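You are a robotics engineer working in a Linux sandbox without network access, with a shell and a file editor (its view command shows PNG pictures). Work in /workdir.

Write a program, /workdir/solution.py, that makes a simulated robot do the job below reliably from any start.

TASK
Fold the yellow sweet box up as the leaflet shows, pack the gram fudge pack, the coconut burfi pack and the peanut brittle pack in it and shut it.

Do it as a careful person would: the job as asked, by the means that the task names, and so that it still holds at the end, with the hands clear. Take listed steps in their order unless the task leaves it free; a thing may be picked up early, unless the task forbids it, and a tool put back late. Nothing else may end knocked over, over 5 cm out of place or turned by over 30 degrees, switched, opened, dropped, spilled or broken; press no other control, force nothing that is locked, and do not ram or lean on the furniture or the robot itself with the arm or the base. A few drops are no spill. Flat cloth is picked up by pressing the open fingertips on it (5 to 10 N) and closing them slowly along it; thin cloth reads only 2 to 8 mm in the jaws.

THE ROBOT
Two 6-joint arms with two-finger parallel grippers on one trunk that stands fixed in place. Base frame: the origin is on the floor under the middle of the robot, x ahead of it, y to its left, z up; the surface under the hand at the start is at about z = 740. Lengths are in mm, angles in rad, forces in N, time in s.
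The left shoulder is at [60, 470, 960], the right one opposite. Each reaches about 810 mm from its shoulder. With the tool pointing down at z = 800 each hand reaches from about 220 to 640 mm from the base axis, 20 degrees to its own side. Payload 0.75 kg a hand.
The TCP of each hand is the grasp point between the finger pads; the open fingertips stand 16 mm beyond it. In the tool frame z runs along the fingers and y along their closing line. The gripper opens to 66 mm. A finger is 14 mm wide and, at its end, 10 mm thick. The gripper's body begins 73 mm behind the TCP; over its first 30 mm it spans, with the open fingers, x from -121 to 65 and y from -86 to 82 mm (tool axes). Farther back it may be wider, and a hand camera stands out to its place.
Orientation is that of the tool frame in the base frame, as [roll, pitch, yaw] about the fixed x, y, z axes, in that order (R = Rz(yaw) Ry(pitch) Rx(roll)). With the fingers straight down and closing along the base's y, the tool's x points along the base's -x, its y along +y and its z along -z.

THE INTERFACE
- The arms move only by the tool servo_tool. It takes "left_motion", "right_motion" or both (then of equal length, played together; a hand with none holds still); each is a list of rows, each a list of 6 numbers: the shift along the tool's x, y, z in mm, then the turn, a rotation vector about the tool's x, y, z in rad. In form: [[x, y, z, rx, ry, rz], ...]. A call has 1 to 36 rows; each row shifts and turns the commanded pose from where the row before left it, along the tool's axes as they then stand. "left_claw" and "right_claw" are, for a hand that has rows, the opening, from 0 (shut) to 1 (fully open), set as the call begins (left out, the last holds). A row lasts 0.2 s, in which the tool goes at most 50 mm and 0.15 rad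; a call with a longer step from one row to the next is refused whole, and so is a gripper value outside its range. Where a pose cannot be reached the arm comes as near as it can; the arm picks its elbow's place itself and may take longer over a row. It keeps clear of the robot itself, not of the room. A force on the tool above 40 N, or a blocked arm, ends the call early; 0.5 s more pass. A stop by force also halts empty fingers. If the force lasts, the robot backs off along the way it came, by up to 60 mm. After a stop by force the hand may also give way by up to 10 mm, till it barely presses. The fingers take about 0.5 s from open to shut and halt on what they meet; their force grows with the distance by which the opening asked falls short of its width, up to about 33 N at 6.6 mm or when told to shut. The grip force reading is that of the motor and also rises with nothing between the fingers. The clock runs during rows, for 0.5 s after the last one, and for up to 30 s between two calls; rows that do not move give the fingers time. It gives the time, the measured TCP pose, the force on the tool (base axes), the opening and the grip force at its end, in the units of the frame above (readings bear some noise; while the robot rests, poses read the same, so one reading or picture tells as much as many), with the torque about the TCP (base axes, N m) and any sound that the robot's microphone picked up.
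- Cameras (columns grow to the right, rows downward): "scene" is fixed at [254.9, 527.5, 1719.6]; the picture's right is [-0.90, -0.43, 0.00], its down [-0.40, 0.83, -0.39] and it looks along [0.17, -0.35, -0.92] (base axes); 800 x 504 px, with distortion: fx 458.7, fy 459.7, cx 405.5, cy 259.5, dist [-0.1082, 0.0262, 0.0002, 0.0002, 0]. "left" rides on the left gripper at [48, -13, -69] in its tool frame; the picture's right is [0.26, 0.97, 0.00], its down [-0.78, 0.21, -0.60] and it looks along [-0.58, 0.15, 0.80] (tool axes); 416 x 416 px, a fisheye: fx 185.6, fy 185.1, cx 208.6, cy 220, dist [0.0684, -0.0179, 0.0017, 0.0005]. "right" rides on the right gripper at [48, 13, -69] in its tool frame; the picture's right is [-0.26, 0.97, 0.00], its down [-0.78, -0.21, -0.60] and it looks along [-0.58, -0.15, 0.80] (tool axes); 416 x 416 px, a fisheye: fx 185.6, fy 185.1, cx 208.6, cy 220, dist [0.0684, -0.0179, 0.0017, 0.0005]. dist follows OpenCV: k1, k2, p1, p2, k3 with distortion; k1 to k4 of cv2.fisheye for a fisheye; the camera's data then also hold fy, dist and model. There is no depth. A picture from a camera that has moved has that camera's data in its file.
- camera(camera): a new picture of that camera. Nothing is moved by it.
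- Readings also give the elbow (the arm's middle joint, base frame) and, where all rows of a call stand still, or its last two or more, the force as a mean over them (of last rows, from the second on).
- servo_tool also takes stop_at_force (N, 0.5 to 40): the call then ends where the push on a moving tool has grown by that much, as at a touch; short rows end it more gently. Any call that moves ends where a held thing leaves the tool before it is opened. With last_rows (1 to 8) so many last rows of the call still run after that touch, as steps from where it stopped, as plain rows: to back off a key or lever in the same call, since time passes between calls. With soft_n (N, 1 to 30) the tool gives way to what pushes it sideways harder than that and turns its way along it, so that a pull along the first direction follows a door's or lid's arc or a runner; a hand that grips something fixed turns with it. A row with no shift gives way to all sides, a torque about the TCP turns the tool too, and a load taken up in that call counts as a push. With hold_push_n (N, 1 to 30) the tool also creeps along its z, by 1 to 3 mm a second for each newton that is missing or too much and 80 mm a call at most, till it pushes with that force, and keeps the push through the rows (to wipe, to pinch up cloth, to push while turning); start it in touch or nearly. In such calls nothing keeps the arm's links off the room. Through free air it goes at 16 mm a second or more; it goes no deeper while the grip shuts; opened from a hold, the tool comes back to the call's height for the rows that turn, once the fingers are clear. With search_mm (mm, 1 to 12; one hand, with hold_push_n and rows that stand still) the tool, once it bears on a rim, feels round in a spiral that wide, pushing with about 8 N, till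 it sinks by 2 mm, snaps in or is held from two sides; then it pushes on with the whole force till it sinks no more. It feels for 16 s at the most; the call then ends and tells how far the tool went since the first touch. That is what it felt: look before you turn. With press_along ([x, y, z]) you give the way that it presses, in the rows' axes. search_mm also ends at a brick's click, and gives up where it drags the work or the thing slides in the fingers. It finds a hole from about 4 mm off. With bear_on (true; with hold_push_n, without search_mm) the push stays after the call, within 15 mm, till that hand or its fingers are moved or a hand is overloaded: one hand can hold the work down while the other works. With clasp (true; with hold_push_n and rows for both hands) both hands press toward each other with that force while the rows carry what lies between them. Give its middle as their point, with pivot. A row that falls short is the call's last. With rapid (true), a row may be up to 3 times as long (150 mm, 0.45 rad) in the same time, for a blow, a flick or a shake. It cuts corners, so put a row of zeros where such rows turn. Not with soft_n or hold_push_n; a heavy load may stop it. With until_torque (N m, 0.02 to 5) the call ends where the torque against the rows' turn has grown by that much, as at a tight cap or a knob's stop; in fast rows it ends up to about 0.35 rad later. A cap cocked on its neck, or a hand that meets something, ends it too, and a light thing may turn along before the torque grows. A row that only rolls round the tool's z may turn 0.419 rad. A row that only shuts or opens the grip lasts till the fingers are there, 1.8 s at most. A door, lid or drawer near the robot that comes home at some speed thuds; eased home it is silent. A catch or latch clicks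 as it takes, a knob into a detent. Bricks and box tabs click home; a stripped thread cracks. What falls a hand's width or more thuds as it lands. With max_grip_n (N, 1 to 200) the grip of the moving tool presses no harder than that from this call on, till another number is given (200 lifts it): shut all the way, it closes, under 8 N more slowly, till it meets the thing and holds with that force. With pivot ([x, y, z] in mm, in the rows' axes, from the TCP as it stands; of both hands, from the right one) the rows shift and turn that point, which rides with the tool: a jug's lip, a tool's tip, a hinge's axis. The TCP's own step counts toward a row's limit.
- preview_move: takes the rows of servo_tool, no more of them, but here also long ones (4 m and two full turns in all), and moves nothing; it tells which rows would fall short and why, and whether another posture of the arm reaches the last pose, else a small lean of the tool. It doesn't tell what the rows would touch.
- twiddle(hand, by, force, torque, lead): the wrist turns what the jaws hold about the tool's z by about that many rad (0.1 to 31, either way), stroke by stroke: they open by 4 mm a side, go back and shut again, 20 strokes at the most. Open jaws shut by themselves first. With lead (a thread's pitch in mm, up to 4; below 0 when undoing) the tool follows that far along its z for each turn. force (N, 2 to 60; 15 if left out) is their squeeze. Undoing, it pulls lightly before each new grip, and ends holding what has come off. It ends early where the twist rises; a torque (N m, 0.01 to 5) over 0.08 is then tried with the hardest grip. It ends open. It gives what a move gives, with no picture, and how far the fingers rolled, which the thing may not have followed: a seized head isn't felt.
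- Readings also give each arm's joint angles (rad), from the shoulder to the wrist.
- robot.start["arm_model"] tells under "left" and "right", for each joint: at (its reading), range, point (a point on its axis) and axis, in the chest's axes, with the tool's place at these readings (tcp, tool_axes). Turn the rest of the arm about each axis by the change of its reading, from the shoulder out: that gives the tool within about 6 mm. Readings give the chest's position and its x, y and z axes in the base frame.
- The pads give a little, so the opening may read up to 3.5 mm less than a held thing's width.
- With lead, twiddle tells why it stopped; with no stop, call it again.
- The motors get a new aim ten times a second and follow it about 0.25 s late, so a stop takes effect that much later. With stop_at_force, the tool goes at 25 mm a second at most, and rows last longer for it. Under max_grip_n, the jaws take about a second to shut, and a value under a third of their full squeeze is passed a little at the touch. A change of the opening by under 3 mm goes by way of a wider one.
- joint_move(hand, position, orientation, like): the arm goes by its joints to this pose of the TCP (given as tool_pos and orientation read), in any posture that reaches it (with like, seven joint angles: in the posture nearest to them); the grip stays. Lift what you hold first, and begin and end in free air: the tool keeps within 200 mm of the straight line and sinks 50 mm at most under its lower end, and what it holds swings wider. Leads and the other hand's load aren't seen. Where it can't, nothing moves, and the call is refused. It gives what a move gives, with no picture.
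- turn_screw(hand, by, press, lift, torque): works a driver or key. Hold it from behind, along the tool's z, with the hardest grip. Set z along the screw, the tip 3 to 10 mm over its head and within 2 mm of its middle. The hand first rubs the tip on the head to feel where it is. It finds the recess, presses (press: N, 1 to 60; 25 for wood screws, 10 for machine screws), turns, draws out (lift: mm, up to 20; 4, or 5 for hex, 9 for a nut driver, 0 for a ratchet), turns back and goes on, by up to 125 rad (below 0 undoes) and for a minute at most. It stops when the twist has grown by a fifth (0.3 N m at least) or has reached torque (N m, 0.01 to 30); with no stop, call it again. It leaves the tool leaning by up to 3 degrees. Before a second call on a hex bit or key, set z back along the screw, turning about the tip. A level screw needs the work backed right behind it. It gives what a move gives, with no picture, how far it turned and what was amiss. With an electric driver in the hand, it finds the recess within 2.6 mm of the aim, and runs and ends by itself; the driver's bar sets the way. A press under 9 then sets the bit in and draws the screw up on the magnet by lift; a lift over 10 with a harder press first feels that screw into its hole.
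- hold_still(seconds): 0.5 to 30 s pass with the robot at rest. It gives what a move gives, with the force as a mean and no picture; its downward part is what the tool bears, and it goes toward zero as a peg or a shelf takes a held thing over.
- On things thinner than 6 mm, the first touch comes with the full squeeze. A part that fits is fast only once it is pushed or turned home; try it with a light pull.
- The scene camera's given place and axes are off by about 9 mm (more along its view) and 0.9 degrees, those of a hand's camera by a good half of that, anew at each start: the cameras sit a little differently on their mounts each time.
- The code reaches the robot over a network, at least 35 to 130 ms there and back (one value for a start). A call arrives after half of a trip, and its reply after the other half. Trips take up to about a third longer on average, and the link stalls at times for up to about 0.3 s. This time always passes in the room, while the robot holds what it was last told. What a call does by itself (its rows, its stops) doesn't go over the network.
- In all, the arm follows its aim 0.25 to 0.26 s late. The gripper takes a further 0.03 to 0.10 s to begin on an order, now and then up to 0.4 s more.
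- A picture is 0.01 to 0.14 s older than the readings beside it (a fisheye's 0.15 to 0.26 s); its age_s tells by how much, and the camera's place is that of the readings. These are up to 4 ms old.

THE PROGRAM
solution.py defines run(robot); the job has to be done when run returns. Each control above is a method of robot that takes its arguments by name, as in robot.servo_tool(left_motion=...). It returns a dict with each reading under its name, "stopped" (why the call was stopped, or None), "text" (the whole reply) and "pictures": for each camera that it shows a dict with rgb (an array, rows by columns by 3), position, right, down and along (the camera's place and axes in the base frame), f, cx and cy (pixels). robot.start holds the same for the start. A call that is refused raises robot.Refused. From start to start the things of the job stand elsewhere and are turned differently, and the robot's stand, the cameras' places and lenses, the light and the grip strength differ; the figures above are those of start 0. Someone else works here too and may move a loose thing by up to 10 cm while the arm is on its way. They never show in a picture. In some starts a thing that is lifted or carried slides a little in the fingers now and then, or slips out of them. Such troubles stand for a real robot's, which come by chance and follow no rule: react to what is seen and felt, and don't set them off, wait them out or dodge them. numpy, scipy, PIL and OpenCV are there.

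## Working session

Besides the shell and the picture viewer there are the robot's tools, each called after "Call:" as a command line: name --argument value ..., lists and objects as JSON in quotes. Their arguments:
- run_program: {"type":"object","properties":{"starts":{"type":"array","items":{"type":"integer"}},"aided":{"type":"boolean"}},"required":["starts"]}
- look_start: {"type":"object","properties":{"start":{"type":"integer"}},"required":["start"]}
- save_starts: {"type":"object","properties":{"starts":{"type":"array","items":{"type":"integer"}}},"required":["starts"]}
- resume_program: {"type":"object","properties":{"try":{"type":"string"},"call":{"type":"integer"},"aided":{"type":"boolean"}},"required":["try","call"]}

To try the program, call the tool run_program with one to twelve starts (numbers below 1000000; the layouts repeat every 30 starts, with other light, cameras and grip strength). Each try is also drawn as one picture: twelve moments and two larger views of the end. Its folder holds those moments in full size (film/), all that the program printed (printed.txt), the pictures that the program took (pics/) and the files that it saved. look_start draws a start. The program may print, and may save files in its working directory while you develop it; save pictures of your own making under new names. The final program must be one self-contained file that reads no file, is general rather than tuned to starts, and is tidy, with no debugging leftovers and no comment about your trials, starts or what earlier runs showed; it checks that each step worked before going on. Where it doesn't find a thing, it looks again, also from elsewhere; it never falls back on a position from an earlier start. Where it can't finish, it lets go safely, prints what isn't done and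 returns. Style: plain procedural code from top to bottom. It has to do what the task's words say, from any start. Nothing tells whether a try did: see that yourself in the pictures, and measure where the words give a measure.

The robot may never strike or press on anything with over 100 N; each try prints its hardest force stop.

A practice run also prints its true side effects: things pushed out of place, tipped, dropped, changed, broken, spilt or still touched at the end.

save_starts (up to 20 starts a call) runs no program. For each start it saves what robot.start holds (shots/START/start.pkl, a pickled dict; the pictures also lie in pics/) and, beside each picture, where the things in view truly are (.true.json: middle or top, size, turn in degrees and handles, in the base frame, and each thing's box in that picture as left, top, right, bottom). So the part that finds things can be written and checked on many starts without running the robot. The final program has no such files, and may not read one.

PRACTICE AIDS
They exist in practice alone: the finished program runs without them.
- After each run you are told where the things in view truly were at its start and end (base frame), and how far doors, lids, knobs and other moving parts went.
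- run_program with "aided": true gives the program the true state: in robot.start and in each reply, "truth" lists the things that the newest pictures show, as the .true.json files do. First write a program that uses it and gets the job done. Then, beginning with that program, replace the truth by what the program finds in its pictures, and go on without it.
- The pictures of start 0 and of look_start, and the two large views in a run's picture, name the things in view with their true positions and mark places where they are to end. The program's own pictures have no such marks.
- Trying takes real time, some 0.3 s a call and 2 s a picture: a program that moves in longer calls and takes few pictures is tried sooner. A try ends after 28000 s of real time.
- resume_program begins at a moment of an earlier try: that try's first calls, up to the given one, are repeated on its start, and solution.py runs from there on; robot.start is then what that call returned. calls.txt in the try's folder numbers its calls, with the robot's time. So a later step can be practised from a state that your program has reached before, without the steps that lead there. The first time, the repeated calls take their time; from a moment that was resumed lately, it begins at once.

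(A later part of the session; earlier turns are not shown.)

View /workdir/runs/073_start115/film.png

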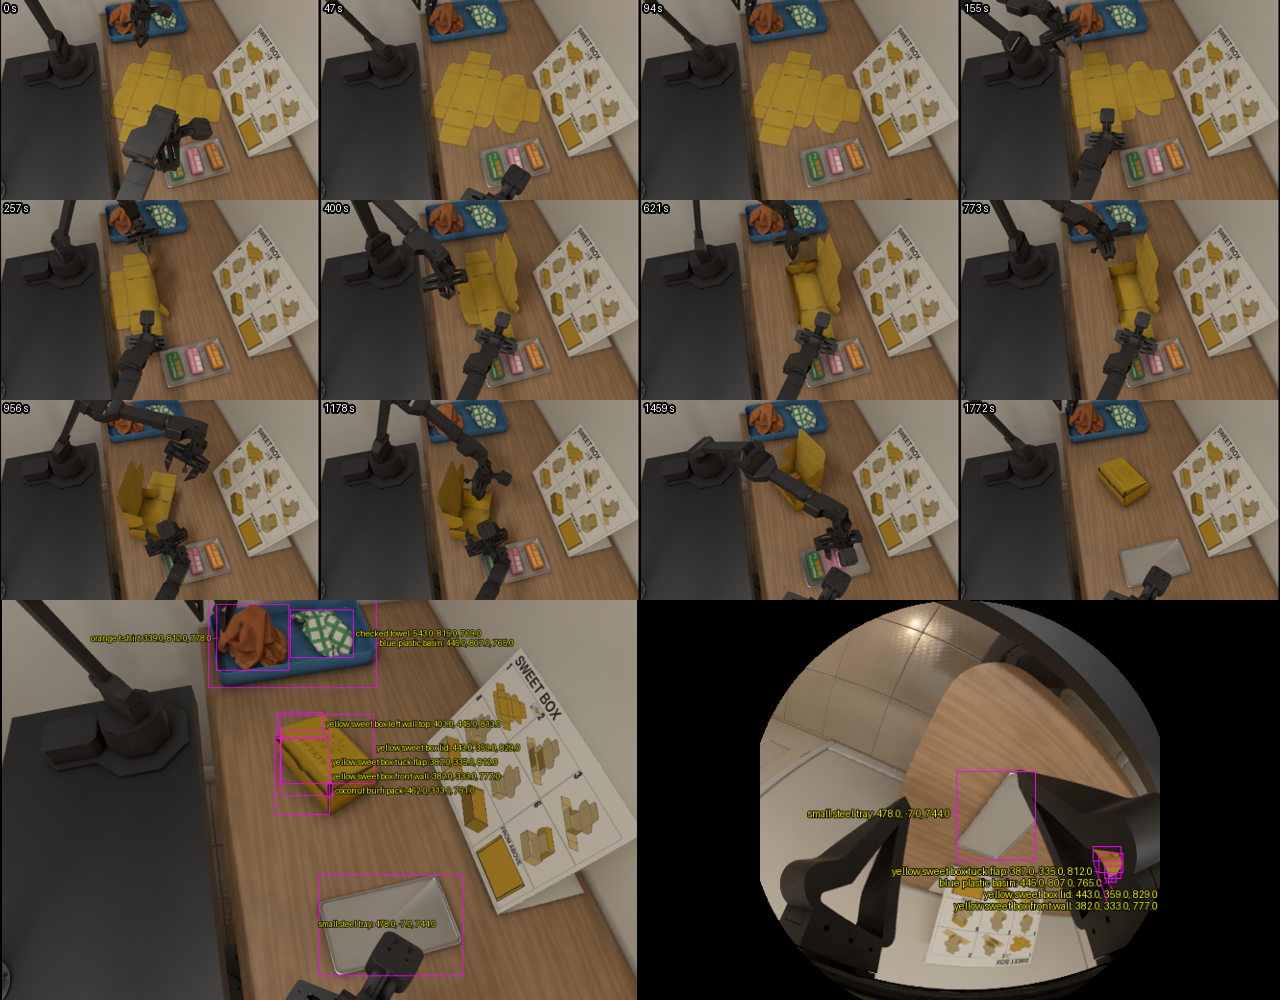

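```bash
cd /workdir && ls && wc -l src/*.py && cat runs/073_start65/printed.txt | tail -20 && cat runs/073_start115/printed.txt | tail -20
```

```text
b
dev
lastlog
pics
runs
shots
sl
solution.py
src
start0
tmp
tr
  367 src/a_arm.py
  258 src/b_cam.py
  139 src/c_survey.py
   60 src/d_box.py
  348 src/e_track.py
  403 src/f_fold.py
  216 src/g_pack.py
  290 src/h_job.py
 2081 total
Not done: packing it, shutting it, because the gram fudge pack could not be put in the box.
```

```bash
cd /workdir && cat src/e_track.py
```

```text
# ---------------------------------------------------------------- following the box in pictures

def describe_panels():
    """A map of the flat blank's panels, each panel's outline, and points along all cut edges and creases."""
    chart, outlines, edges = np.full((700, 700), -1, np.int16), [], []
    for i, name in enumerate(NAMES):
        corners = PANELS[name][3]
        cv2.fillPoly(chart, [np.round(corners[:, ::-1] + 350).astype(np.int32)], i)
        outlines.append(np.vstack([np.linspace(a, b, int(np.linalg.norm(b - a) / 20) + 1, endpoint=False)
                                   for a, b in zip(corners, np.roll(corners, -1, 0))]))
    for i, name in enumerate(NAMES):
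        corners = PANELS[name][3]
        for point, tangent, out in zip(*edge_samples(np.vstack([corners, corners[:1]]), 5.0)):
            beyond = chart[tuple(np.round(point + 2 * out + 350).astype(int)[:2])]
            if beyond < 0 or PANELS[NAMES[beyond]][0] != name:
                is_crease = beyond >= 0 and NAMES[beyond] == PANELS[name][0]
                edges.append([*point[:2], CARD / 2, 1, *tangent, 0, i, is_crease])
    slots = [[x, s * y, CARD / 2, 1, 0, 1, 0, 0, 0, 0] for x, s, y in product((-90.5, 90.5), (-1, 1), range(21, 43, 4))]
    edges = np.array(edges + slots)
    owners = np.concatenate([[i] * len(outline) for i, outline in enumerate(outlines)])
    rim = np.column_stack([np.vstack(outlines), np.tile([CARD / 2, 1], (len(owners), 1))])
    return chart, (rim, owners), edges[:, :4], edges[:, 4:8], edges[:, 8].astype(int), edges[:, 9] > 0


CHART, RIM, EDGE_POINT, EDGE_TANGENT, EDGE_PANEL, EDGE_IS_CREASE = describe_panels()


def state_poses(state):
    """The panels' poses for a state: the box's x, y and yaw, then the angle of each crease."""
    return panel_poses(flat_pose(*state[:3]), state[3:])


def placed(poses, points, owners):
    return np.einsum("nij,nj->ni", poses[owners, :3], points)


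def in_sight(eye, poses, points):
    """Which points no panel hides from the eye."""
    axes, origins = poses[1:, :3, :3], poses[1:, None, :3, 3]
    ends, start = (points - origins) @ axes, (eye - origins) @ axes
    share = (CARD / 2 - start[..., 2]) / (ends[..., 2] - start[..., 2] + 1e-9)
    hit = np.clip(start[..., :2] + share[..., None] * (ends - start)[..., :2] + 350.5, 0, 699).astype(int)
    on_panel = CHART[hit[..., 0], hit[..., 1]] == np.arange(1, len(poses))[:, None]
    return ~np.any(on_panel & (share > 0) & (share < 0.992), axis=0)


def edge_strength(yellow, shade):
    """How much seven samples, a pixel apart across a line, look like the card's border, cut edge or crease."""
    border = np.abs(yellow[2] - yellow[4]) / 0.45 * (np.abs(yellow[0] - yellow[6]) > 0.4)
    line = np.maximum((np.minimum(shade[1], shade[5]) - shade[3]) / 0.1,
                      (np.minimum(yellow[1], yellow[5]) - yellow[3]) / 0.25)
    step = np.abs(shade[2] - shade[4]) / 0.20
    return np.maximum(border, np.maximum(line, step) * (np.minimum(yellow[0], yellow[6]) > 0.45))


def add_evidence(picture):
    """Adds to a picture where there is card, and how well each pixel fits an edge in each of eight directions."""
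    votes = card_votes(picture["smooth"])
    hidden = cv2.dilate(cv2.erode((votes == 0).astype(np.uint8), np.ones((4, 4))), np.ones((10, 10))) > 0
    picture.update(camera=camera_of(picture), votes=votes * ~hidden, hidden=hidden,
                   shade=np.log(picture["smooth"][..., 1] + 15), edges=[])
    grid = np.moveaxis(np.indices(votes.shape, np.float32)[::-1], 0, -1)
    for a in np.arange(8) * 22.5:
        normal = np.float32([cosd(a), sind(a)])
        stroke = np.outer([0, 1, 1, 1, 1, 1, 0], np.eye(7)[3])
        kernel = cv2.warpAffine(stroke, cv2.getRotationMatrix2D((3, 3), -a, 1), (7, 7))
        scans = [[cv2.remap(smooth, grid + k * normal, None, cv2.INTER_LINEAR) for k in range(-3, 4)]
                 for smooth in (cv2.filter2D(picture[key], -1, kernel / kernel.sum()) for key in ("yellow", "shade"))]
        strength = cv2.GaussianBlur(cv2.dilate(np.minimum(edge_strength(*scans), 1), np.ones((2, 2))), (0, 0), 0.8)
        picture["edges"].append((strength - 0.35) * ~hidden)
    picture["edges"] = np.array(picture["edges"])
    return picture


def edges_in(picture, state, poses):
    """The edge points that the picture should show: their numbers, pixels and normals."""
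    points, camera = placed(poses, EDGE_POINT, EDGE_PANEL), picture["camera"]
    pixels = project(picture, camera, points)
    inside = np.all((pixels > 4) & (pixels < np.array(picture["votes"].shape[::-1]) - 5), axis=1)
    sharp = ~EDGE_IS_CREASE | (np.abs(state[EDGE_PANEL + 2]) > 15)
    chosen = np.flatnonzero(inside & sharp)
    chosen = chosen[in_sight(camera[:3, 3], poses, points[chosen])]
    tangents = placed(poses, EDGE_TANGENT[chosen], EDGE_PANEL[chosen])
    along = project(picture, camera, points[chosen] + tangents) - pixels[chosen]
    return chosen, pixels[chosen], along[:, ::-1] * (1, -1) / (np.linalg.norm(along, axis=1, keepdims=True) + 1e-9)


def silhouette(picture, poses):
    mask = np.zeros(picture["votes"].shape, np.uint8)
    corners = np.round(16 * project(picture, picture["camera"], placed(poses, *RIM))).astype(np.int32)
    for i in range(len(NAMES)):
        cv2.fillPoly(mask, [corners[RIM[1] == i]], 1, shift=4)
    return mask


def likeness(pictures, state, with_edges=True):
    """How well a state explains the pictures."""
    poses, score = state_poses(state), 0.0
    for picture in pictures:
        mask = silhouette(picture, poses)
        score += cv2.mean(picture["votes"], mask)[0] * cv2.countNonZero(mask) / 15
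        if with_edges:
            _, pixels, normals = edges_in(picture, state, poses)
            way = np.round(np.arctan2(normals[:, 1], normals[:, 0]) * 8 / np.pi).astype(int) % 8
            x, y = np.round(pixels).astype(int).T
            once = np.unique((x // 3 * 1000 + y // 3) * 4 + way // 2, return_index=True)[1]
            score += picture["edges"][way[once], y[once], x[once]].sum()
    return score


def sharpen(pictures, state, expected, spread, reach):
    """Fits the state to the edges that lie within reach (pixels) of where it puts them."""
    poses, places, views = state_poses(state), np.arange(-reach, reach + 0.01, 0.5), []
    for picture in pictures:
        chosen, pixels, normals = edges_in(picture, state, poses)
        across = (np.arange(-3, 4)[:, None, None] + places)[..., None] * normals[:, None]
        scans = [np.mean([sample(picture[key], pixels[:, None] + across + k * normals[:, None, ::-1] * (1, -1))
                          for k in (-1.5, 0, 1.5)], 0) for key in ("yellow", "shade")]
        shift, height, good = peaks(edge_strength(*scans) * (1 - 0.3 * (places / reach) ** 2), places)
        pixels = pixels + normals * shift[:, None]
        good &= (height > 0.5) & (sample(picture["hidden"].astype(np.float32), pixels) == 0)
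        views.append((picture, chosen[good], pixels[good], normals[good]))

    def misses(x):
        poses = state_poses(x)
        return np.concatenate([edge_misses(p, p["camera"], placed(poses, EDGE_POINT[c], EDGE_PANEL[c]), *found)
                               for p, c, *found in views] + [(x - state) / 20, 2 * (x - expected) / spread])

    fitted = least_squares(misses, state, loss="cauchy", f_scale=0.4 * reach, max_nfev=6).x
    return np.where(spread < 1, np.clip(fitted, expected - 6, expected + 6), fitted)


def track(pictures, box, folds, worked):
    """Finds the box's place and the angles of its creases, starting from what is expected.

    Worked holds the angles expected of the creases that have just been worked on."""
    before = np.r_[box[:2, 3], yaw_of(box), [folds[name] for name in CREASES]]
    expected = np.r_[before[:3], [worked.get(name, folds[name]) for name in CREASES]]
    freedom = [0.5 if n in world["locked"] else 3 if "top" in n else 40 if n in worked else 8 for n in CREASES]
    spread = np.r_[300, 300, 100, freedom]
    units = dict(zip(CREASES, np.eye(len(before))[3:]))
    ways = [(units[name], name in worked) for name in CREASES if name not in world["locked"] and "top" not in name]
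    pairs = (("back", "lid"), ("left outer", "left inner"), ("right outer", "right inner"))
    ways += [(units[a] - units[b], True) for a, b in pairs if a in worked]

    def score(state):
        sunk = max(0, TABLE - 3 - placed(state_poses(state), *RIM)[:, 2].min())
        bent_back = max(0, -50 - state[3:].min())
        surprise = np.log1p(((state - expected) / spread) ** 2).sum()
        return likeness(pictures, state) - 4 * surprise - 5 * (sunk + bent_back)

    def scan(state, way, span, step):
        return max((state + way * d for d in sorted(np.arange(-span, span + 0.1, step), key=abs)), key=score)

    starts = [climb(lambda s: likeness(pictures, s, False), s, (16, 5)) for s in (expected, before)[:1 + bool(worked)]]
    results = []
    for state in [expected] + [climb(score, s, (3, 1)) for s in starts]:
        for way, wide in sorted(ways, key=lambda w: not w[1]):
            state = scan(state, way, 60 if wide else 24, 3)
        results.append(sharpen(pictures, state, expected, spread, 3))
    state = max(results, key=score)
    for way, _ in ways:
        state = scan(state, way, 12, 2)
    for reach in (3, 2):
        state = sharpen(pictures, state, expected, spread, reach)
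    return state


def agreement(pictures, state):
    """The share of the box on which model and pictures agree, with an allowance for what the packs in it hide."""
    packed = sum(pack is None or lies_in_box(pack) for pack in world["packs"].values())
    both = either = 1
    for picture in pictures:
        mask = silhouette(picture, state_poses(state)) > 0
        near = cv2.dilate(np.uint8(mask), np.ones((41, 41))) > 0
        both += np.sum(mask & (picture["votes"] > 0))
        either += np.sum(mask & (picture["votes"] != 0) | near & (picture["votes"] > 0))
    return both / either + 0.035 * packed if both > 3000 else 0.0


def search_box(pictures, state):
    """Looks for the box all round the place where it should have been."""
    shifts = np.stack(np.meshgrid(*[np.arange(-120, 121, 40)] * 2, np.arange(-180, 180, 20)), -1).reshape(-1, 3)
    states = [np.r_[state[:3] + shift, state[3:]] for shift in shifts]
    states.sort(key=lambda s: -likeness(pictures, s, False))
    states = [climb(lambda s: likeness(pictures, s, False), s, (16, 5)) for s in states[:6]]
    return flat_pose(*max(states, key=lambda s: likeness(pictures, s))[:3])


def facing():
    """1 while the box's lid is away from the robot, -1 when the box is turned round."""
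    return 1.0 if world["box"][0, 1] > 0 else -1.0


def named(part):
    """A panel's full name; without a side, that on the side of the left hand."""
    return part if part in PANELS else ("left " if facing() > 0 else "right ") + part


def angle(part):
    return world["fold"][named(part)]


def lock(**angles):
    """Notes the angles of creases that can no longer move."""
    for part, a in angles.items():
        name = named(part.replace("_", " "))
        world["fold"][name] = a
        world["locked"].add(name)


def viewpoint(x, y, z, inward, lidward):
    """The left hand over a point of the box, given as if the box's left side faced it, and tilted by two angles."""
    yaw = np.clip(wrap(yaw_of(world["box"]) + 90 * (1 - facing())), -118, -62)
    frame = flat_pose(*np.clip(world["box"][:2, 3], (300, 150), (490, 440)), yaw)
    along = (np.tan(np.radians(inward)), facing() * np.tan(np.radians(lidward)), -1)
    q = joints_for("left", frame @ tool_at((x, facing() * y, z), tool_axes(along, (0, -1, 0))))
    q[5] += 2 * np.pi * (q[5] < -2)
    return forward("left", np.clip(q, JOINT_LOW + 0.12, JOINT_HIGH - 0.12))


def stand_by():
    swing("left", viewpoint(-85, -75, 200, 0, 15), grip=OPENING)


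def look_round(higher):
    """Pictures of the box from above and from its side."""
    flat = angle("back") < 30
    stand_by()
    pictures = []
    for p in (viewpoint(-70, 40 if flat else -75, 205 + higher, 8, 17),
              viewpoint(-205, 110 if flat else 20, 180 + higher, 33, 0)):
        swing("left", p, grip=OPENING)
        pictures.append(add_evidence(look("left")))
    stand_by()
    realign()
    return pictures


def observe(**expected):
    """Looks at the box and notes its place and angles. Names the creases just worked on and their expected angles."""
    worked = {named(name.replace("_", " ")): a for name, a in expected.items()}
    world["locked"] -= set(worked)
    before = dict(world["fold"])
    world["fold"].update(worked)
    for higher, enough in ((0, 0.75), (40, 0.72), (70, 0.65)):
        pictures, box = look_round(higher), world["box"]
        state = track(pictures, box, before, worked)
        if agreement(pictures, state) < 0.8:
            other = track(pictures, search_box(pictures, state), before, worked)
            state = max(state, other, key=lambda s: agreement(pictures, s))
        if agreement(pictures, state) > 0.6:
            world["box"] = flat_pose(*state[:3])
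            world["fold"].update({name: a for name, a in zip(CREASES, state[3:]) if name not in world["locked"]})
            if agreement(pictures, state) > enough and np.linalg.norm((world["box"] - box)[:2, 3]) < 60:
                return pictures
    raise Trouble("the box is no longer recognised")


# ---------------------------------------------------------------- finding the packs

PACKS = ("gram fudge", "coconut burfi", "peanut brittle")
PACK = np.array([95.0, 42.0, 18.0])
PACK_HEIGHT = TABLE + 12
ON_FACE, ON_EDGE = np.eye(4), pose((0, 0, 7), rotation((np.pi / 2, 0, 0)))
CORNERS = np.array([(x, y, z) for z in (0.5, -0.5) for x, y in ((-0.5, -0.5), (0.5, -0.5), (0.5, 0.5), (-0.5, 0.5))])


def pack_colour(picture, name):
    """How much each pixel has the pack's colour (orange, pink or green), judged against the wood of the table."""
    def chroma(rgb):
        return np.log((rgb[..., ::2] + 10) / (rgb[..., 1:2] + 10))

    table = top_view(picture, picture["smooth"], np.arange(280, 620, 8.0), np.arange(-220, 560, 8.0))
    wood = table[(table[..., 0] > 80) & (yellowness(table) < 0.3) & (table[..., 0] > 1.25 * table[..., 2])]
    if len(wood) < 50:
        return np.zeros_like(picture["bright"])
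    red, blue = np.moveaxis(chroma(picture["smooth"]) - np.median(chroma(wood), 0), -1, 0)
    colour = {"gram fudge": np.minimum((red - 0.04) / 0.12, (-blue - 0.05) / 0.2) * (picture["yellow"] < 0.45),
              "coconut burfi": np.minimum((red + blue - 0.15) / 0.25, (blue - 0.1) / 0.1),
              "peanut brittle": np.minimum((-red - 0.27) / 0.15, (0.2 - blue) / 0.1)}[name]
    return cv2.morphologyEx(np.clip(colour, 0, 1) * (picture["bright"] > 45), cv2.MORPH_CLOSE, np.ones((3, 3)))


def pack_fit(pictures, colours, pack, on_outline=6.0):
    """How much of its colour a pack's outline encloses, and how sharply the colour ends there."""
    total = 0.0
    for picture, colour in zip(pictures, colours):
        hull = cv2.convexHull(np.float32(project(picture, camera_of(picture), apply(pack, CORNERS * PACK))))[:, 0]
        mask = cv2.fillConvexPoly(np.zeros(colour.shape, np.uint8), np.int32(16 * hull), 255, cv2.LINE_AA, 4)
        total += np.vdot(mask, colour) / 255
        for a, b in zip(hull, np.roll(hull, -1, 0)):
            line, out = np.linspace(a, b, 20), 2 * unit(b - a)[::-1] * (1, -1)
            fall = sample(colour, line - out) - sample(colour, line + out)
            total += on_outline * np.linalg.norm(b - a) * fall.mean()
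    return total


def lengthwise_shift(pictures, colours, pack):
    """How far along its length the pack lies from where it is thought to be."""
    shifts = sorted(range(-24, 25, 2), key=abs)
    return max(shifts, key=lambda shift: pack_fit(pictures, colours, pack @ pose((shift, 0, 0))))


def fit_pack(pictures, colours, place, lie):
    """The score, x, y and yaw of the best fit near a place, for a pack that lies on its face or on its edge."""
    def fit(s, on_outline=6.0):
        return pack_fit(pictures, colours, flat_pose(*s, PACK_HEIGHT) @ lie, on_outline)

    place = climb(lambda s: fit(s, 0), np.array(place), (4, 2))
    rough = flat_pose(*place, PACK_HEIGHT) @ lie
    place[:2] += lengthwise_shift(pictures, colours, rough) * rough[:2, 0]
    place = climb(fit, place, (2, 1))
    return fit(place), *place


def find_pack(pictures, name, near=None):
    """Searches the table, or the part of it near a pose, for a pack. Returns its pose, or None."""
    colours = [pack_colour(picture, name) for picture in pictures]
    xs, ys = np.arange(180, 740, 3.0), np.arange(-330, 620, 3.0)
    if near is not None:
        xs, ys = near[:2, 3:] + np.arange(-150, 150, 3.0)
    unhidden = [np.float32((p["bright"] > 75) & (p["yellow"] < 0.45)) for p in pictures]
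    coloured, seen = (sum(top_view(p, image, xs, ys, PACK_HEIGHT + 5) for p, image in zip(pictures, images))
                      for images in (colours, unhidden))
    *place, score = match_shape(coloured / np.maximum(seen, 1.3), xs, ys, (CORNERS * PACK)[:4, :2], range(0, 180, 10))
    if score < (0.2 if near is None else 0.15):
        return None
    _, *place = max(fit_pack(pictures, colours, place, lie) for lie in (ON_FACE, ON_EDGE))
    return flat_pose(*place, PACK_HEIGHT)


def find_packs(names):
    """Looks over the table, from one place after another, until these packs are found."""
    pictures = [look("scene")]
    lookouts = {"right": [(380, -150, 1000), (450, -260, 1000)], "left": [(340, 170, 1040), (330, 400, 1080)]}
    for hand, positions in lookouts.items():
        for position in positions:
            swing(hand, downward(hand, position, 18 * (hand == "right")), grip=OPENING)
            pictures.append(look(hand))
        if hand == "right":
            park(hand)
        found = {name: find_pack(pictures, name) for name in names}
        if all(pack is not None for pack in found.values()):
            return found
    raise Trouble("a pack was not found")
```

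```bash
cd /workdir && cat src/g_pack.py src/h_job.py
```

```text
# ---------------------------------------------------------------- packing

HOLD = 56.0
PLATFORM_EDGE, PLATFORM_TOP = 202.0, 845.0
HAND_BODY = np.array([(x, s * y, z) for s in (-1, 1) for x, y, z in (
    (20, 86, -73), (-20, 86, -73), (65, 30, -70), (65, 30, -105), (-121, 25, -75), (-121, 25, -130), (30, 35, -200))])


def pack_grasp(tilt=0, shift=22, skew=0, side=0):
    """The tool pose on a pack, in the pack's frame; the hand leans along the pack, and a little across if it must."""
    axes = rotation(leaning(skew, 90) * np.radians(side)) @ tool_axes(leaning(skew, tilt), leaning(skew + 90, 90))
    return tool_at((shift, 0, -4 + HOLD / 2 * abs(sind(side))), axes, (7, 0, TIP))


def both_ways(pack):
    return pack, pack @ pose(axes=rot_z(np.pi))


def within_reach(hand, grasp, room=0.04):
    """Whether a hand can come to a grasp and leave it, its body clear of platform, box and leaflet."""
    way = [grasp, raised(grasp, 60), *between(grasp, grasp @ pose((0, 0, -90)), 3)]
    body = np.vstack([apply(p, HAND_BODY) for p in way])
    on_platform = (body[:, 0] < PLATFORM_EDGE) & (body[:, 2] < PLATFORM_TOP)
    in_box = np.all(np.abs(apply(inverse(world["box"]), body)) < (112, 78, 88), axis=1)
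    return not np.any(on_platform | in_box) and leaflet_gap(body) > 10 and room_in_joints(hand, way) > room


def upright_ways(pack):
    """The ways round in which the left hand can take a pack upright."""
    return [way for way in both_ways(pack) if within_reach("left", way @ pack_grasp())]


def rest_place(hand):
    """Where a hand waits on its way between the tray and the box."""
    return downward(hand, apply(world["box"], (150, -130, 220)) if hand == "left" else PARK[hand])


def holding(hand):
    return PACK[2] - 6 < gap(hand) < PACK[1] + 6


def take(hand, name, pack, grasp):
    """Goes to a pack, looks where it is by now (twice, for the glare) and lifts it. Returns whether it is held."""
    swing(hand, rest_place(hand))
    pictures, before = [], pack @ grasp @ pose((0, 0, -90))
    for view in (pose((0, -45 * SIDE[hand], 25)) @ before, before):
        if view is before or room_in_joints(hand, [view]) > 0:
            swing(hand, view, grip=HOLD + 4)
            pictures.append(look(hand))
    world["packs"][name] = seen = find_pack(pictures, name, pack)
    if seen is None or np.linalg.norm((seen - pack)[:2, 3]) > 25:
        return False
    goal = max(both_ways(seen), key=lambda p: p[:, 0] @ pack[:, 0]) @ grasp
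    if not within_reach(hand, goal, 0):
        return False
    move(hand, goal @ pose((0, 0, -35)))
    settle(hand)
    if move(hand, goal, step=8):
        set_grip(hand, 0)
    move(hand, raised(goal, 60), step=15, carrying=True)
    world["packs"][name] = None
    return holding(hand)


def plan_handover(name, spots):
    """The hand and the least slanted grasp that can take a pack to a spot where the left hand can take it upright."""
    options = sorted(((tilt / 48 + abs(side) / 4 + abs(skew) / 10 - shift / 24, tilt, shift, skew, side)
                      for tilt in range(0, 49, 6) for shift in (0, -12, -24)
                      for skew in (0, -15, 15) for side in (0, -6, 6, -12, 12)))
    for (_, tilt, shift, skew, side), hand, pack in product(options, HANDS, both_ways(world["packs"][name])):
        grasp, level = pack_grasp(tilt, shift, skew, side), pack_grasp(tilt, shift)
        for spot, turn in product(spots, (0, 25, 45)) if within_reach(hand, pack @ grasp, 0.02) else ():
            there = flat_pose(*spot, heading_from(hand, spot) + turn, TABLE + PACK[2] / 2)
            if within_reach(hand, there @ level, 0.02) and upright_ways(there):
                return hand, pack, grasp, there, there @ level
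    raise Trouble(f"the {name} pack lies out of reach")


def lay_down(hand, name, there, release):
    if swing(hand, raised(release, 60), carrying=True):
        move(hand, raised(release, 15))
        settle(hand)
        move(hand, release, step=5)
        set_grip(hand, HOLD + 4)
        move(hand, release @ pose((0, 0, -90)))
        world["packs"][name] = there


def bring_nearer(name, spots):
    hand, pack, grasp, there, release = plan_handover(name, spots)
    if take(hand, name, pack, grasp):
        lay_down(hand, name, there, release)
    swing(hand, rest_place(hand), grip=OPENING)


def in_slot(slot, x, y, height):
    """The tool pose that holds a pack over the box's floor, leaning away from the side wall and the lid."""
    lean = rot_y(np.radians(-15 * slot)) @ rot_z(-np.pi / 2)
    return world["box"] @ pose((x, y, CARD + PACK[2] / 2 + height), lean) @ pack_grasp(-4)


def lower_pack(name, slot):
    """Looks how the pack sits in the jaws and sets it down, with room left for the tuck flap at the front wall.

    Returns False, with the pack still in the jaws, if it meets something on its way into the box."""
    picture = look("left")
    held = true_pose("left") @ inverse(pack_grasp()) @ (ON_FACE if gap("left") > 30 else ON_EDGE)
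    y = np.clip(lengthwise_shift([picture], [pack_colour(picture, name)], held), -18, 14)
    others = [(inverse(world["box"]) @ pack)[0, 3] for pack in world["packs"].values() if lies_in_box(pack)]
    x = 51 * slot if slot else np.clip(sum(others) / 2, -10, 10)
    move("left", in_slot(0, 0, y, 85))
    settle("left")
    move("left", in_slot(slot, x - 21 * slot, y, 50), in_slot(slot, x - 4 * slot, y + 3, 28), step=12)
    if true_pose("left")[2, 3] > in_slot(0, 0, 0, 50)[2, 3]:
        move("left", in_slot(0, 0, -3, 100), step=12)
        return False
    settle("left")
    move("left", in_slot(slot, x, y + 4, 8 if slot else 17), step=5)
    set_grip("left", PACK[1] + 8)
    move("left", in_slot(slot, x - 9 * slot, y, 40), in_slot(0, 0, -3, 100), step=12)
    return True


def put_in(name, slot):
    """Puts a pack in the box on the left (-1), on the right (1) or between the two. Returns False if it is too far."""
    above = in_slot(0, 0, -3, 100)
    clear, aside = (pose(apply(world["box"], spot), above[:3, :3]) for spot in ((160, -150, 170), (30, -100, 150)))
    packs = upright_ways(world["packs"][name])
    if not packs:
        return False
    pack = min(packs, key=lambda p: np.abs(joints_for("left", p @ pack_grasp()) - joints_for("left", above)).max())
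    if not take("left", name, pack, pack_grasp()):
        swing("left", rest_place("left"), grip=OPENING)
        return True
    swing("left", clear)
    move("left", aside, above)
    blocked = holding("left") and not lower_pack(name, slot)
    move("left", aside)
    if blocked:
        move("left", clear)
        lay_down("left", name, pack, pack @ pack_grasp())
        swing("left", rest_place("left"), grip=OPENING)
        observe()
    return True


def lies_in_box(pack):
    return pack is not None and np.all(np.abs((inverse(world["box"]) @ pack)[:2, 3]) < (88, 52))


# ---------------------------------------------------------------- shutting

def bend_tuck(peak=105):
    """Takes the tuck flap by its edge and folds it square; the spring left in it will hold the lid shut."""
    now = angle("tuck")

    def grasp(a):
        return folded(crease("tuck"), a) @ tool_at((48, 0, 0), tool_axes((-1, 0, 0), -UP), (0, 0, 7))

    move("left", raised(aimed_pose("left"), 100))
    swing("left", grasp(now) @ pose((0, 0, -55)), grip=46)
    settle("left")
    move("left", grasp(now), step=8)
    set_grip("left", 0)
    if gap("left") > 0.9:
        move("left", *map(grasp, np.linspace(now, peak, 22)))
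        pause(3)
        move("left", *map(grasp, np.linspace(peak, 58, 9)))
    set_grip("left", 46)
    move("left", aimed_pose("left") @ pose((0, 0, -90)))
    observe(tuck=46, lid=3)


def shut_lid(bent=114):
    """One finger bends the tuck flap in, the other lies on the lid, and together they lead both into the box.

    If the lid catches on something, the hand goes back the way it came."""
    frame = crease("lid", 0, back=90)
    frame[:3, 3] = crease("lid")[:3, 3]
    start = angle("lid") + angle("back") - 90

    def on_tuck(lid, tuck):
        return apply(folded(folded(np.eye(4), lid) @ pose((119.8, 0, 0)), tuck), (43, 0, -CARD / 2))

    def fork(point, lean, width):
        axes = rot_y(-np.radians(lean)) @ tool_axes((-1, 0, 0), (0, 0, -1))
        return frame @ tool_at(point, axes, (0, -width / 2, TIP))

    closed = fork((CARD / 2, 0, 62 + OPENING + 8), 0, OPENING)
    if start < 68:
        way = [fork(on_tuck(start, a) + (PAD * max(0, cosd(a)), 0, 0), 0, OPENING)
               for a in np.linspace(angle("tuck"), bent, 12)]
        move("left", raised(aimed_pose("left"), 80))
        swing("left", raised(way[0], 45), grip=OPENING)
        move("left", raised(way[0], 15))
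        settle("left")
        move("left", *way, step=6)
        for lid in np.linspace(start, 72, 9):
            lean = np.interp(lid, (min(start, 50), 58, 72), (0, 20, 30))
            point = on_tuck(lid, bent)
            width = (apply(inverse(folded(np.eye(4), lid)), point)[2] + CARD / 2) / cosd(lid - lean)
            way.append(fork(point, lean, width))
            if not move("left", way[-1], grip=width, step=8) or np.linalg.norm(miss_of("left")) > 12.5:
                move("left", *way[::-1], raised(way[0], 45), grip=OPENING, step=8)
                observe(lid=8, tuck=55)
                return
    else:
        swing("left", raised(closed, 70), grip=OPENING)
    move("left", raised(closed, 12), grip=OPENING, step=6)
    move("left", raised(closed, -3), step=4)
    press("left", -4 * UP, (0, OPENING / 2, TIP))
    pause(10)
    let_up("left", 90)
    observe(lid=90, tuck=90)


# ---------------------------------------------------------------- where to work

FLAP_SPOT = (225, 0)
RIGHT_SPOTS = ((220, 40), (215, -30), (140, 45), (125, 105), (125, -95))
HOME = flat_pose(400, 340, -65)


def footprint(box, **folds):
    """Points on the outline of the parts of the box that are low enough to touch the tray."""
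    points = placed(panel_poses(box, [folds.get(name, world["fold"][name]) for name in CREASES]), *RIM)
    return points[points[:, 2] < TABLE + 25]


def tray_gap(points):
    """How far these points stay from the tray, which reaches a little beyond the packs as they first lay."""
    return min((np.abs(apply(inverse(pack), points)[:, :2]) - (70, 45)).max(1).min() for pack in world["tray"])


def room_round(box, **folds):
    """How far the box stays from tray, basket and leaflet, under whose edge the flat card may slip a little."""
    points = footprint(box, **folds)
    return min(tray_gap(points), leaflet_gap(points) + 10, world["basket"] - points[:, 1].max())


def plan_places():
    """The places for raising the back wall, the front wall and the first side, clear of the tray and in reach."""
    def trouble(box, **folds):
        stretch = distance_from("right", apply(box, (*FLAP_SPOT, 0)))
        crowding = apply(box, (-330, 0, 0))[1] - world["basket"]
        return (3 * max(0, 8 - room_round(box, **folds)) + 0.2 * max(0, 14 - tray_gap(footprint(box, **folds)))
                + 2 * max(0, stretch - 700) + 0.5 * max(0, crowding))

    def far_cost(box):
        return trouble(box, back=90) + 0.4 * abs(yaw_of(box) + 87) + 0.05 * abs(box[1, 3] - 310)

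    def near_cost(box):
        detour = np.linalg.norm(box[:2, 3] - (max(328, world["edge"] + 40), far[1, 3]))
        return trouble(box) + sum(trouble(b, back=90) for b in between(box, far, 3)) + 0.05 * detour

    ys = range(245, 400, 5)
    far = min((flat_pose(min(max(353 - yaw, world["edge"] + 158), 458), y, yaw)
               for y in ys for yaw in range(-87, -112, -4)), key=far_cost)
    near = min((flat_pose(x, y, -87) for x in (312, 320, 328, 338) for y in ys), key=near_cost)
    return near, far, flat_pose(min(460, 670 + 2 * yaw_of(far)), far[1, 3], yaw_of(far))


def turned_place():
    """A place for the box turned round, with its finished side in reach of the right hand."""
    def cost(box):
        stretch = 0.06 - room_in_joints("right", [corner_hold(box)])
        return (3 * max(0, 14 - tray_gap(footprint(box))) + 500 * max(0, stretch)
                + max(0, world["edge"] + 55 - box[0, 3]) + 0.1 * np.linalg.norm(box[:2, 3] - (360, 210)))

    return min((flat_pose(x, y, 65) for x in range(330, 371, 5) for y in range(200, 281, 5)), key=cost)


def free_spots():
    """Spots on the table, clear of tray and box, that both hands reach; the best come first."""
    def cost(spot):
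        to_box = np.linalg.norm(footprint(world["box"])[:, :2] - spot, axis=1).min()
        return (3 * max(0, 65 - tray_gap([(*spot, TABLE)])) + max(0, 115 - to_box)
                + 0.3 * max(distance_from("left", spot) + 120, distance_from("right", spot)))

    xs = range(int(max(320, world["edge"] + 60)), 500, 20)
    return sorted(((x, y) for x in xs for y in range(-20, 200, 20)), key=cost)[:10]


def is_at(goal, tolerance=(12, 12, 5)):
    return np.all(np.abs([*(world["box"] - goal)[:2, 3], wrap(yaw_of(world["box"]) - yaw_of(goal))]) < tolerance)


def slide_toward(goal):
    """Slides the box toward a place with both hands, as far as the right one reaches.

    Where that is not far, the left hand alone first shifts the box. The left fingers creep over the card as they
    drag it, so on the narrow side flap they go only part of a long way."""
    def plan(box, margin=0):
        """How many tenths of the way both hands can go, and with which spot under the right one."""
        way = [box] + between(box, goal, 10)
        clear = [room_round(b) > least_room for b in way]

        def tenths(spot):
            points = [apply(b, (*spot, CARD)) for b in way]
            good = [free and p[0] > 303 + spare and room_in_joints("right", [pressing_pose("right", p)]) > spare / 600
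                    for free, p, spare in zip(clear, points, np.linspace(margin, 0, 11))]
            return (good + [False]).index(False) - 1

        spot = max(RIGHT_SPOTS if flat else RIGHT_SPOTS[:2], key=tenths)
        return tenths(spot), spot, way

    let_go_of_box()
    here, flat = world["box"], angle("back") < 30
    least_room = min(0, room_round(goal), room_round(here)) - 6
    count, spot, way = plan(here)
    left_spot = (0, 200) if flat else (-231, np.interp(here[0, 3], (310, 380), (32, -25)))
    if not flat:
        swing("left", pressing_pose("left", apply(here, (-255, -30, 110))), grip=0)
    if count < 7:
        shifts = [pose((x - here[0, 3], y - here[1, 3], 0)) @ here
                  for x in goal[0, 3] + np.arange(-20, 81, 20) for y in range(200, 420, 20)]
        shifted = max(shifts, key=lambda b: plan(b, 12)[0] - np.linalg.norm((b - here)[:2, 3]) / 100)
        if count < 2 or plan(shifted, 12)[0] > count + 2:
            pin("left", left_spot, 8)
            slide(["left"], shifted)
            return observe()
    if not flat:
        travel = np.linalg.norm(apply(goal, (*left_spot, 0)) - apply(here, (*left_spot, 0)))
        count = int(min(count, 35 * (58 - left_spot[1]) / travel))
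    sidestep = np.clip(12 - min(tray_gap(footprint(b)) for b in way[:count + 1]), 0, 15)
    in_reach = room_in_joints("right", [pressing_pose("right", apply(here, (*spot, CARD)) + (0, sidestep, 0))]) > 0
    pin("right", spot, 8)
    pin("left", left_spot, 8)
    slide(HANDS, way[count], sidestep if in_reach else 0)
    return observe()


def let_go_of_box():
    if world["push"]["right"].any():
        let_up("right", 30)


def hold_box():
    """Makes sure that the right hand holds the box down: by the flat right side, or later by the finished corner."""
    for _ in range(3):
        if facing() > 0:
            goal, tolerance = pressing_pose("right", apply(world["box"], (*FLAP_SPOT, CARD))), 22
        else:
            goal, tolerance = corner_hold(world["box"]), 13
        if world["push"]["right"].any() and np.linalg.norm((true_pose("right") - goal)[:3, 3]) < tolerance:
            return
        let_go_of_box()
        if facing() > 0:
            pin("right", FLAP_SPOT, 17, OPENING)
        else:
            hold_corner()
        observe()


# ---------------------------------------------------------------- the job

def repeat(action, until, tries=3, held=True):
    """Does something until it has worked. Returns whether it has."""
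    for count in range(tries):
        if held and not until():
            hold_box()
        if until():
            return True
        world["try"] = count
        action()
    return until()


def require(worked, complaint):
    if not worked:
        raise Trouble(complaint)


def move_box(goal, tolerance):
    repeat(lambda: slide_toward(goal), lambda: is_at(goal, tolerance), 12, held=False)
    require(is_at(goal, 2 * np.array(tolerance)), "the box could not be slid to where the hands reach it")


def turn_box(goal, turn):
    let_go_of_box()
    park("right")
    start = yaw_of(world["box"])
    require(repeat(lambda: carry_box(goal, turn - wrap(yaw_of(world["box"]) - start - turn / 2) - turn / 2),
                   lambda: is_at(goal, (14, 14, 8)), 4, held=False), "the box could not be turned round")


def fetch_box():
    """Carries the box back to where it is packed and shut, if it has been pushed far from there."""
    if not is_at(HOME, (45, 45, 16)):
        turn_box(HOME, 0)


def raise_walls():
    near, far, farther = plan_places()
    move_box(near, (12, 12, 5))
    for _ in range(4):
        if angle("back") < 15:
            repeat(lift_wing, lambda: angle("wing") > 30, 8)
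            require(angle("wing") > 20, "the lid could not be lifted off the table")
        if repeat(overfold_back_wall, lambda: angle("back") > 85, 1):
            break
    require(angle("back") > 76, "the back wall does not stay up")
    for onward in (0, 0, 12, 12, 20):
        move_box(pose((min(onward, 464 - far[0, 3]), 0, 0)) @ far, (10 if angle("front") < 30 else 25, 14, 7))
        repeat(lift_front_wall, lambda: angle("front") > 15, 1)
        if angle("front") > 7 and repeat(overfold_front_wall, lambda: angle("front") > 84, 1):
            break
    require(angle("front") > 76, "the front wall does not stay up")
    move_box(farther, (14, 14, 6))


def fold_side():
    """Folds the near side: its ears in, its outer wall up, its inner wall over and into the slots, then its wing."""
    def stands():
        return angle("outer") > 80

    for ear in ("back ear", "front ear", "back ear"):
        require(repeat(lambda: fold_in(ear), lambda: angle(ear) > 68), f"the {named(ear)} does not stay folded")
    approach = wing_grasp(angle("back"), angle("lid"), angle("wing")) @ pose((0, 0, -75))
    if facing() > 0 and room_in_joints("left", [approach]) > 0.04:
        repeat(nudge_back_wall, lambda: angle("back") > 80, 1)
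    clicks = world["clicks"]
    for _ in range(4):
        require(repeat(lift_flap, lambda: flap_point(*flap_angles(), 70.4)[2] > 21, 8), "a side could not be lifted")
        require(repeat(raise_flap, lambda: angle("outer") > 33 and flap_angles()[2] > 60), "a side could not be raised")
        repeat(nudge_front_wall, lambda: facing() < 0 or angle("front") > 87.5, 1)
        repeat(crease_wall_top, stands, 1)
        repeat(nudge_front_wall, lambda: facing() < 0 or angle("front") > 87.5, 1)
        if repeat(roll_side, stands, 1):
            hold_box()
            seat_side(22)
            repeat(lambda: seat_side(26), lambda: world["clicks"] > clicks or not stands(), 1)
        if stands():
            break
    require(stands(), "a side wall does not stay folded")
    lock(outer=90, top=94, inner=86, front_ear=90, back_ear=90)
    repeat(lambda: fold_in("wing", 155), lambda: angle("wing") > 85, 2)


def fold_box():
    survey()
    world["packs"] = find_packs(PACKS)
    world["tray"] = list(world["packs"].values())
    observe()
    raise_walls()
    fold_side()
    turn_box(turned_place(), -180)
    fold_side()
    lock(front=86)
    turn_box(HOME, 180)


def pack_box():
    for name, slot in zip(PACKS, (-1, 1, 0)):
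        for _ in range(8):
            if world["packs"][name] is None:
                world["packs"][name] = find_pack(observe(), name, world["box"])
            if world["packs"][name] is None:
                world["packs"].update(find_packs([name]))
            if lies_in_box(world["packs"][name]):
                break
            fetch_box()
            if not put_in(name, slot):
                bring_nearer(name, free_spots())
        require(lies_in_box(world["packs"][name]), f"the {name} pack could not be put in the box")


def shut_box():
    for again in (False, True, True, True):
        if angle("lid") < 25:
            fetch_box()
            for wing in ("left wing", "right wing"):
                if again or angle(wing) < 91:
                    fold_in(wing, 145)
                repeat(lambda: fold_in(wing, 145), lambda: angle(wing) > 86, 2, held=False)
            require(repeat(bend_tuck, lambda: angle("tuck") > 30, held=False), "the tuck flap does not stay bent")
        shut_lid()
        if angle("lid") + angle("back") > 175:
            return
    raise Trouble("the lid does not stay shut")


def clear_hands():
    """Lets go of everything and parks both hands."""
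    for hand in HANDS:
        press(hand, (0, 0, 0))
        set_grip(hand, OPENING, max_grip_n=200)
        for clear in (raised(aimed_pose(hand), 90), aimed_pose(hand) @ pose((0, 0, -60))):
            if room_in_joints(hand, between(aimed_pose(hand), clear, 4)) > 0:
                move(hand, clear)
                break
        park(hand)


def run(robot):
    start_arms(robot)
    steps = [("folding the box", fold_box), ("packing it", pack_box), ("shutting it", shut_box)]
    try:
        while steps:
            steps[0][1]()
            steps.pop(0)
    except (Trouble, robot.Refused) as trouble:
        print(f"Not done: {', '.join(text for text, _ in steps)}, because {trouble}.")
    clear_hands()
```

```bash
cd /workdir && ls runs/073_start65 runs/073_start115; ls runs/073_start65/pics | grep png | sort -n | tail -80 | tr '\n' ' '; echo; ls runs/073_start115/pics | grep png | sort -n | tail -30 | tr '\n' ' '; cat dev/off.py; cat b
```

```text
runs/073_start115:
calls.txt
film
film.png
pics
printed.txt
solution.py

runs/073_start65:
calls.txt
film
film.png
pics
printed.txt
solution.py
399_left.png 402_left.png 426_left.png 430_left.png 467_left.png 470_left.png 484_left.png 487_left.png 501_left.png 504_left.png 527_left.png 530_left.png 541_left.png 544_left.png 557_left.png 560_left.png 572_left.png 575_left.png 592_left.png 595_left.png 608_left.png 611_left.png 635_left.png 638_left.png 675_left.png 678_left.png 694_left.png 697_left.png 711_left.png 714_left.png 727_left.png 730_left.png 752_left.png 756_left.png 761_left.png 764_left.png 784_left.png 787_left.png 792_left.png 795_left.png 797_scene.png 800_right.png 803_right.png 808_left.png 811_left.png 816_left.png 819_left.png 821_scene.png 824_right.png 827_right.png 832_left.png 835_left.png 840_left.png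 843_left.png 845_scene.png 848_right.png 851_right.png 856_left.png 859_left.png 864_left.png 867_left.png 869_scene.png 872_right.png 875_right.png 880_left.png 883_left.png 888_left.png 891_left.png 893_scene.png 896_right.png 899_right.png 904_left.png 907_left.png 912_left.png 915_left.png 917_scene.png 920_right.png 923_right.png 928_left.png 931_left.png 
683_left.png 696_left.png 699_left.png 722_left.png 725_left.png 730_left.png 733_left.png 754_left.png 757_left.png 767_left.png 783_left.png 786_left.png 791_left.png 794_left.png 815_left.png 818_left.png 829_left.png 846_left.png 849_left.png 855_left.png 858_left.png 869_left.png 886_left.png 889_left.png 900_left.png 903_left.png 920_left.png 923_left.png 950_left.png 953_left.png """offline helpers: exec the sources with a nominal robot"""
import glob, pickle, numpy as np
src=''.join(open(f).read() for f in sorted(glob.glob('/workdir/src/[a-y]_*.py')))
exec(src)
np.set_printoptions(precision=2, suppress=True, linewidth=200)
w,tr,n=pickle.load(open('/workdir/runs/010_start0/ck_cal.pkl','rb')); world.update(w)
world['fold']={k:0.0 for k in PANELS}
def grid(x,y,z): return np.array(np.meshgrid(x,y,z)).reshape(3,-1).T
def body(hand, g=66):
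    sy=-13 if hand=='left' else 13
    pts={'rail':grid([-20,20],np.linspace(-86,86,9),[-103,-73]),'fish':grid([40,65],[sy-20,sy,sy+20],[-105,-70]),'d405':grid([-121,-90,-60],[-25,0,25],[-130,-100,-75]),
         'motor':grid([-30,30],[-35,35],[-230,-200,-160,-120])}
    return pts
def clear(hand,p):
    """lowest height over table / platform of hand parts"""
    out={}
    for k,v in body(hand).items():
        P=apply(p,v); h=P[:,2]-np.where(P[:,0]<190,833,740); out[k]=int(h.min())
    return out
def show(hand, poses, tag=''):
    for p in poses:
        q=joints_for(hand,p); print(tag,'q',q,'tcp',p[:3,3].round(),'room %.2f'%room_in_joints(hand,[p]),clear(hand,p))
world.setdefault('spot',{h:np.zeros(3) for h in HANDS}); world.setdefault('pinned',{})
#!/bin/bash
cd /workdir; cat src/[a-y]_*.py dev/h.py "$@" > solution.py; python3 -c "import ast;ast.parse(open('/workdir/solution.py').read())"
```

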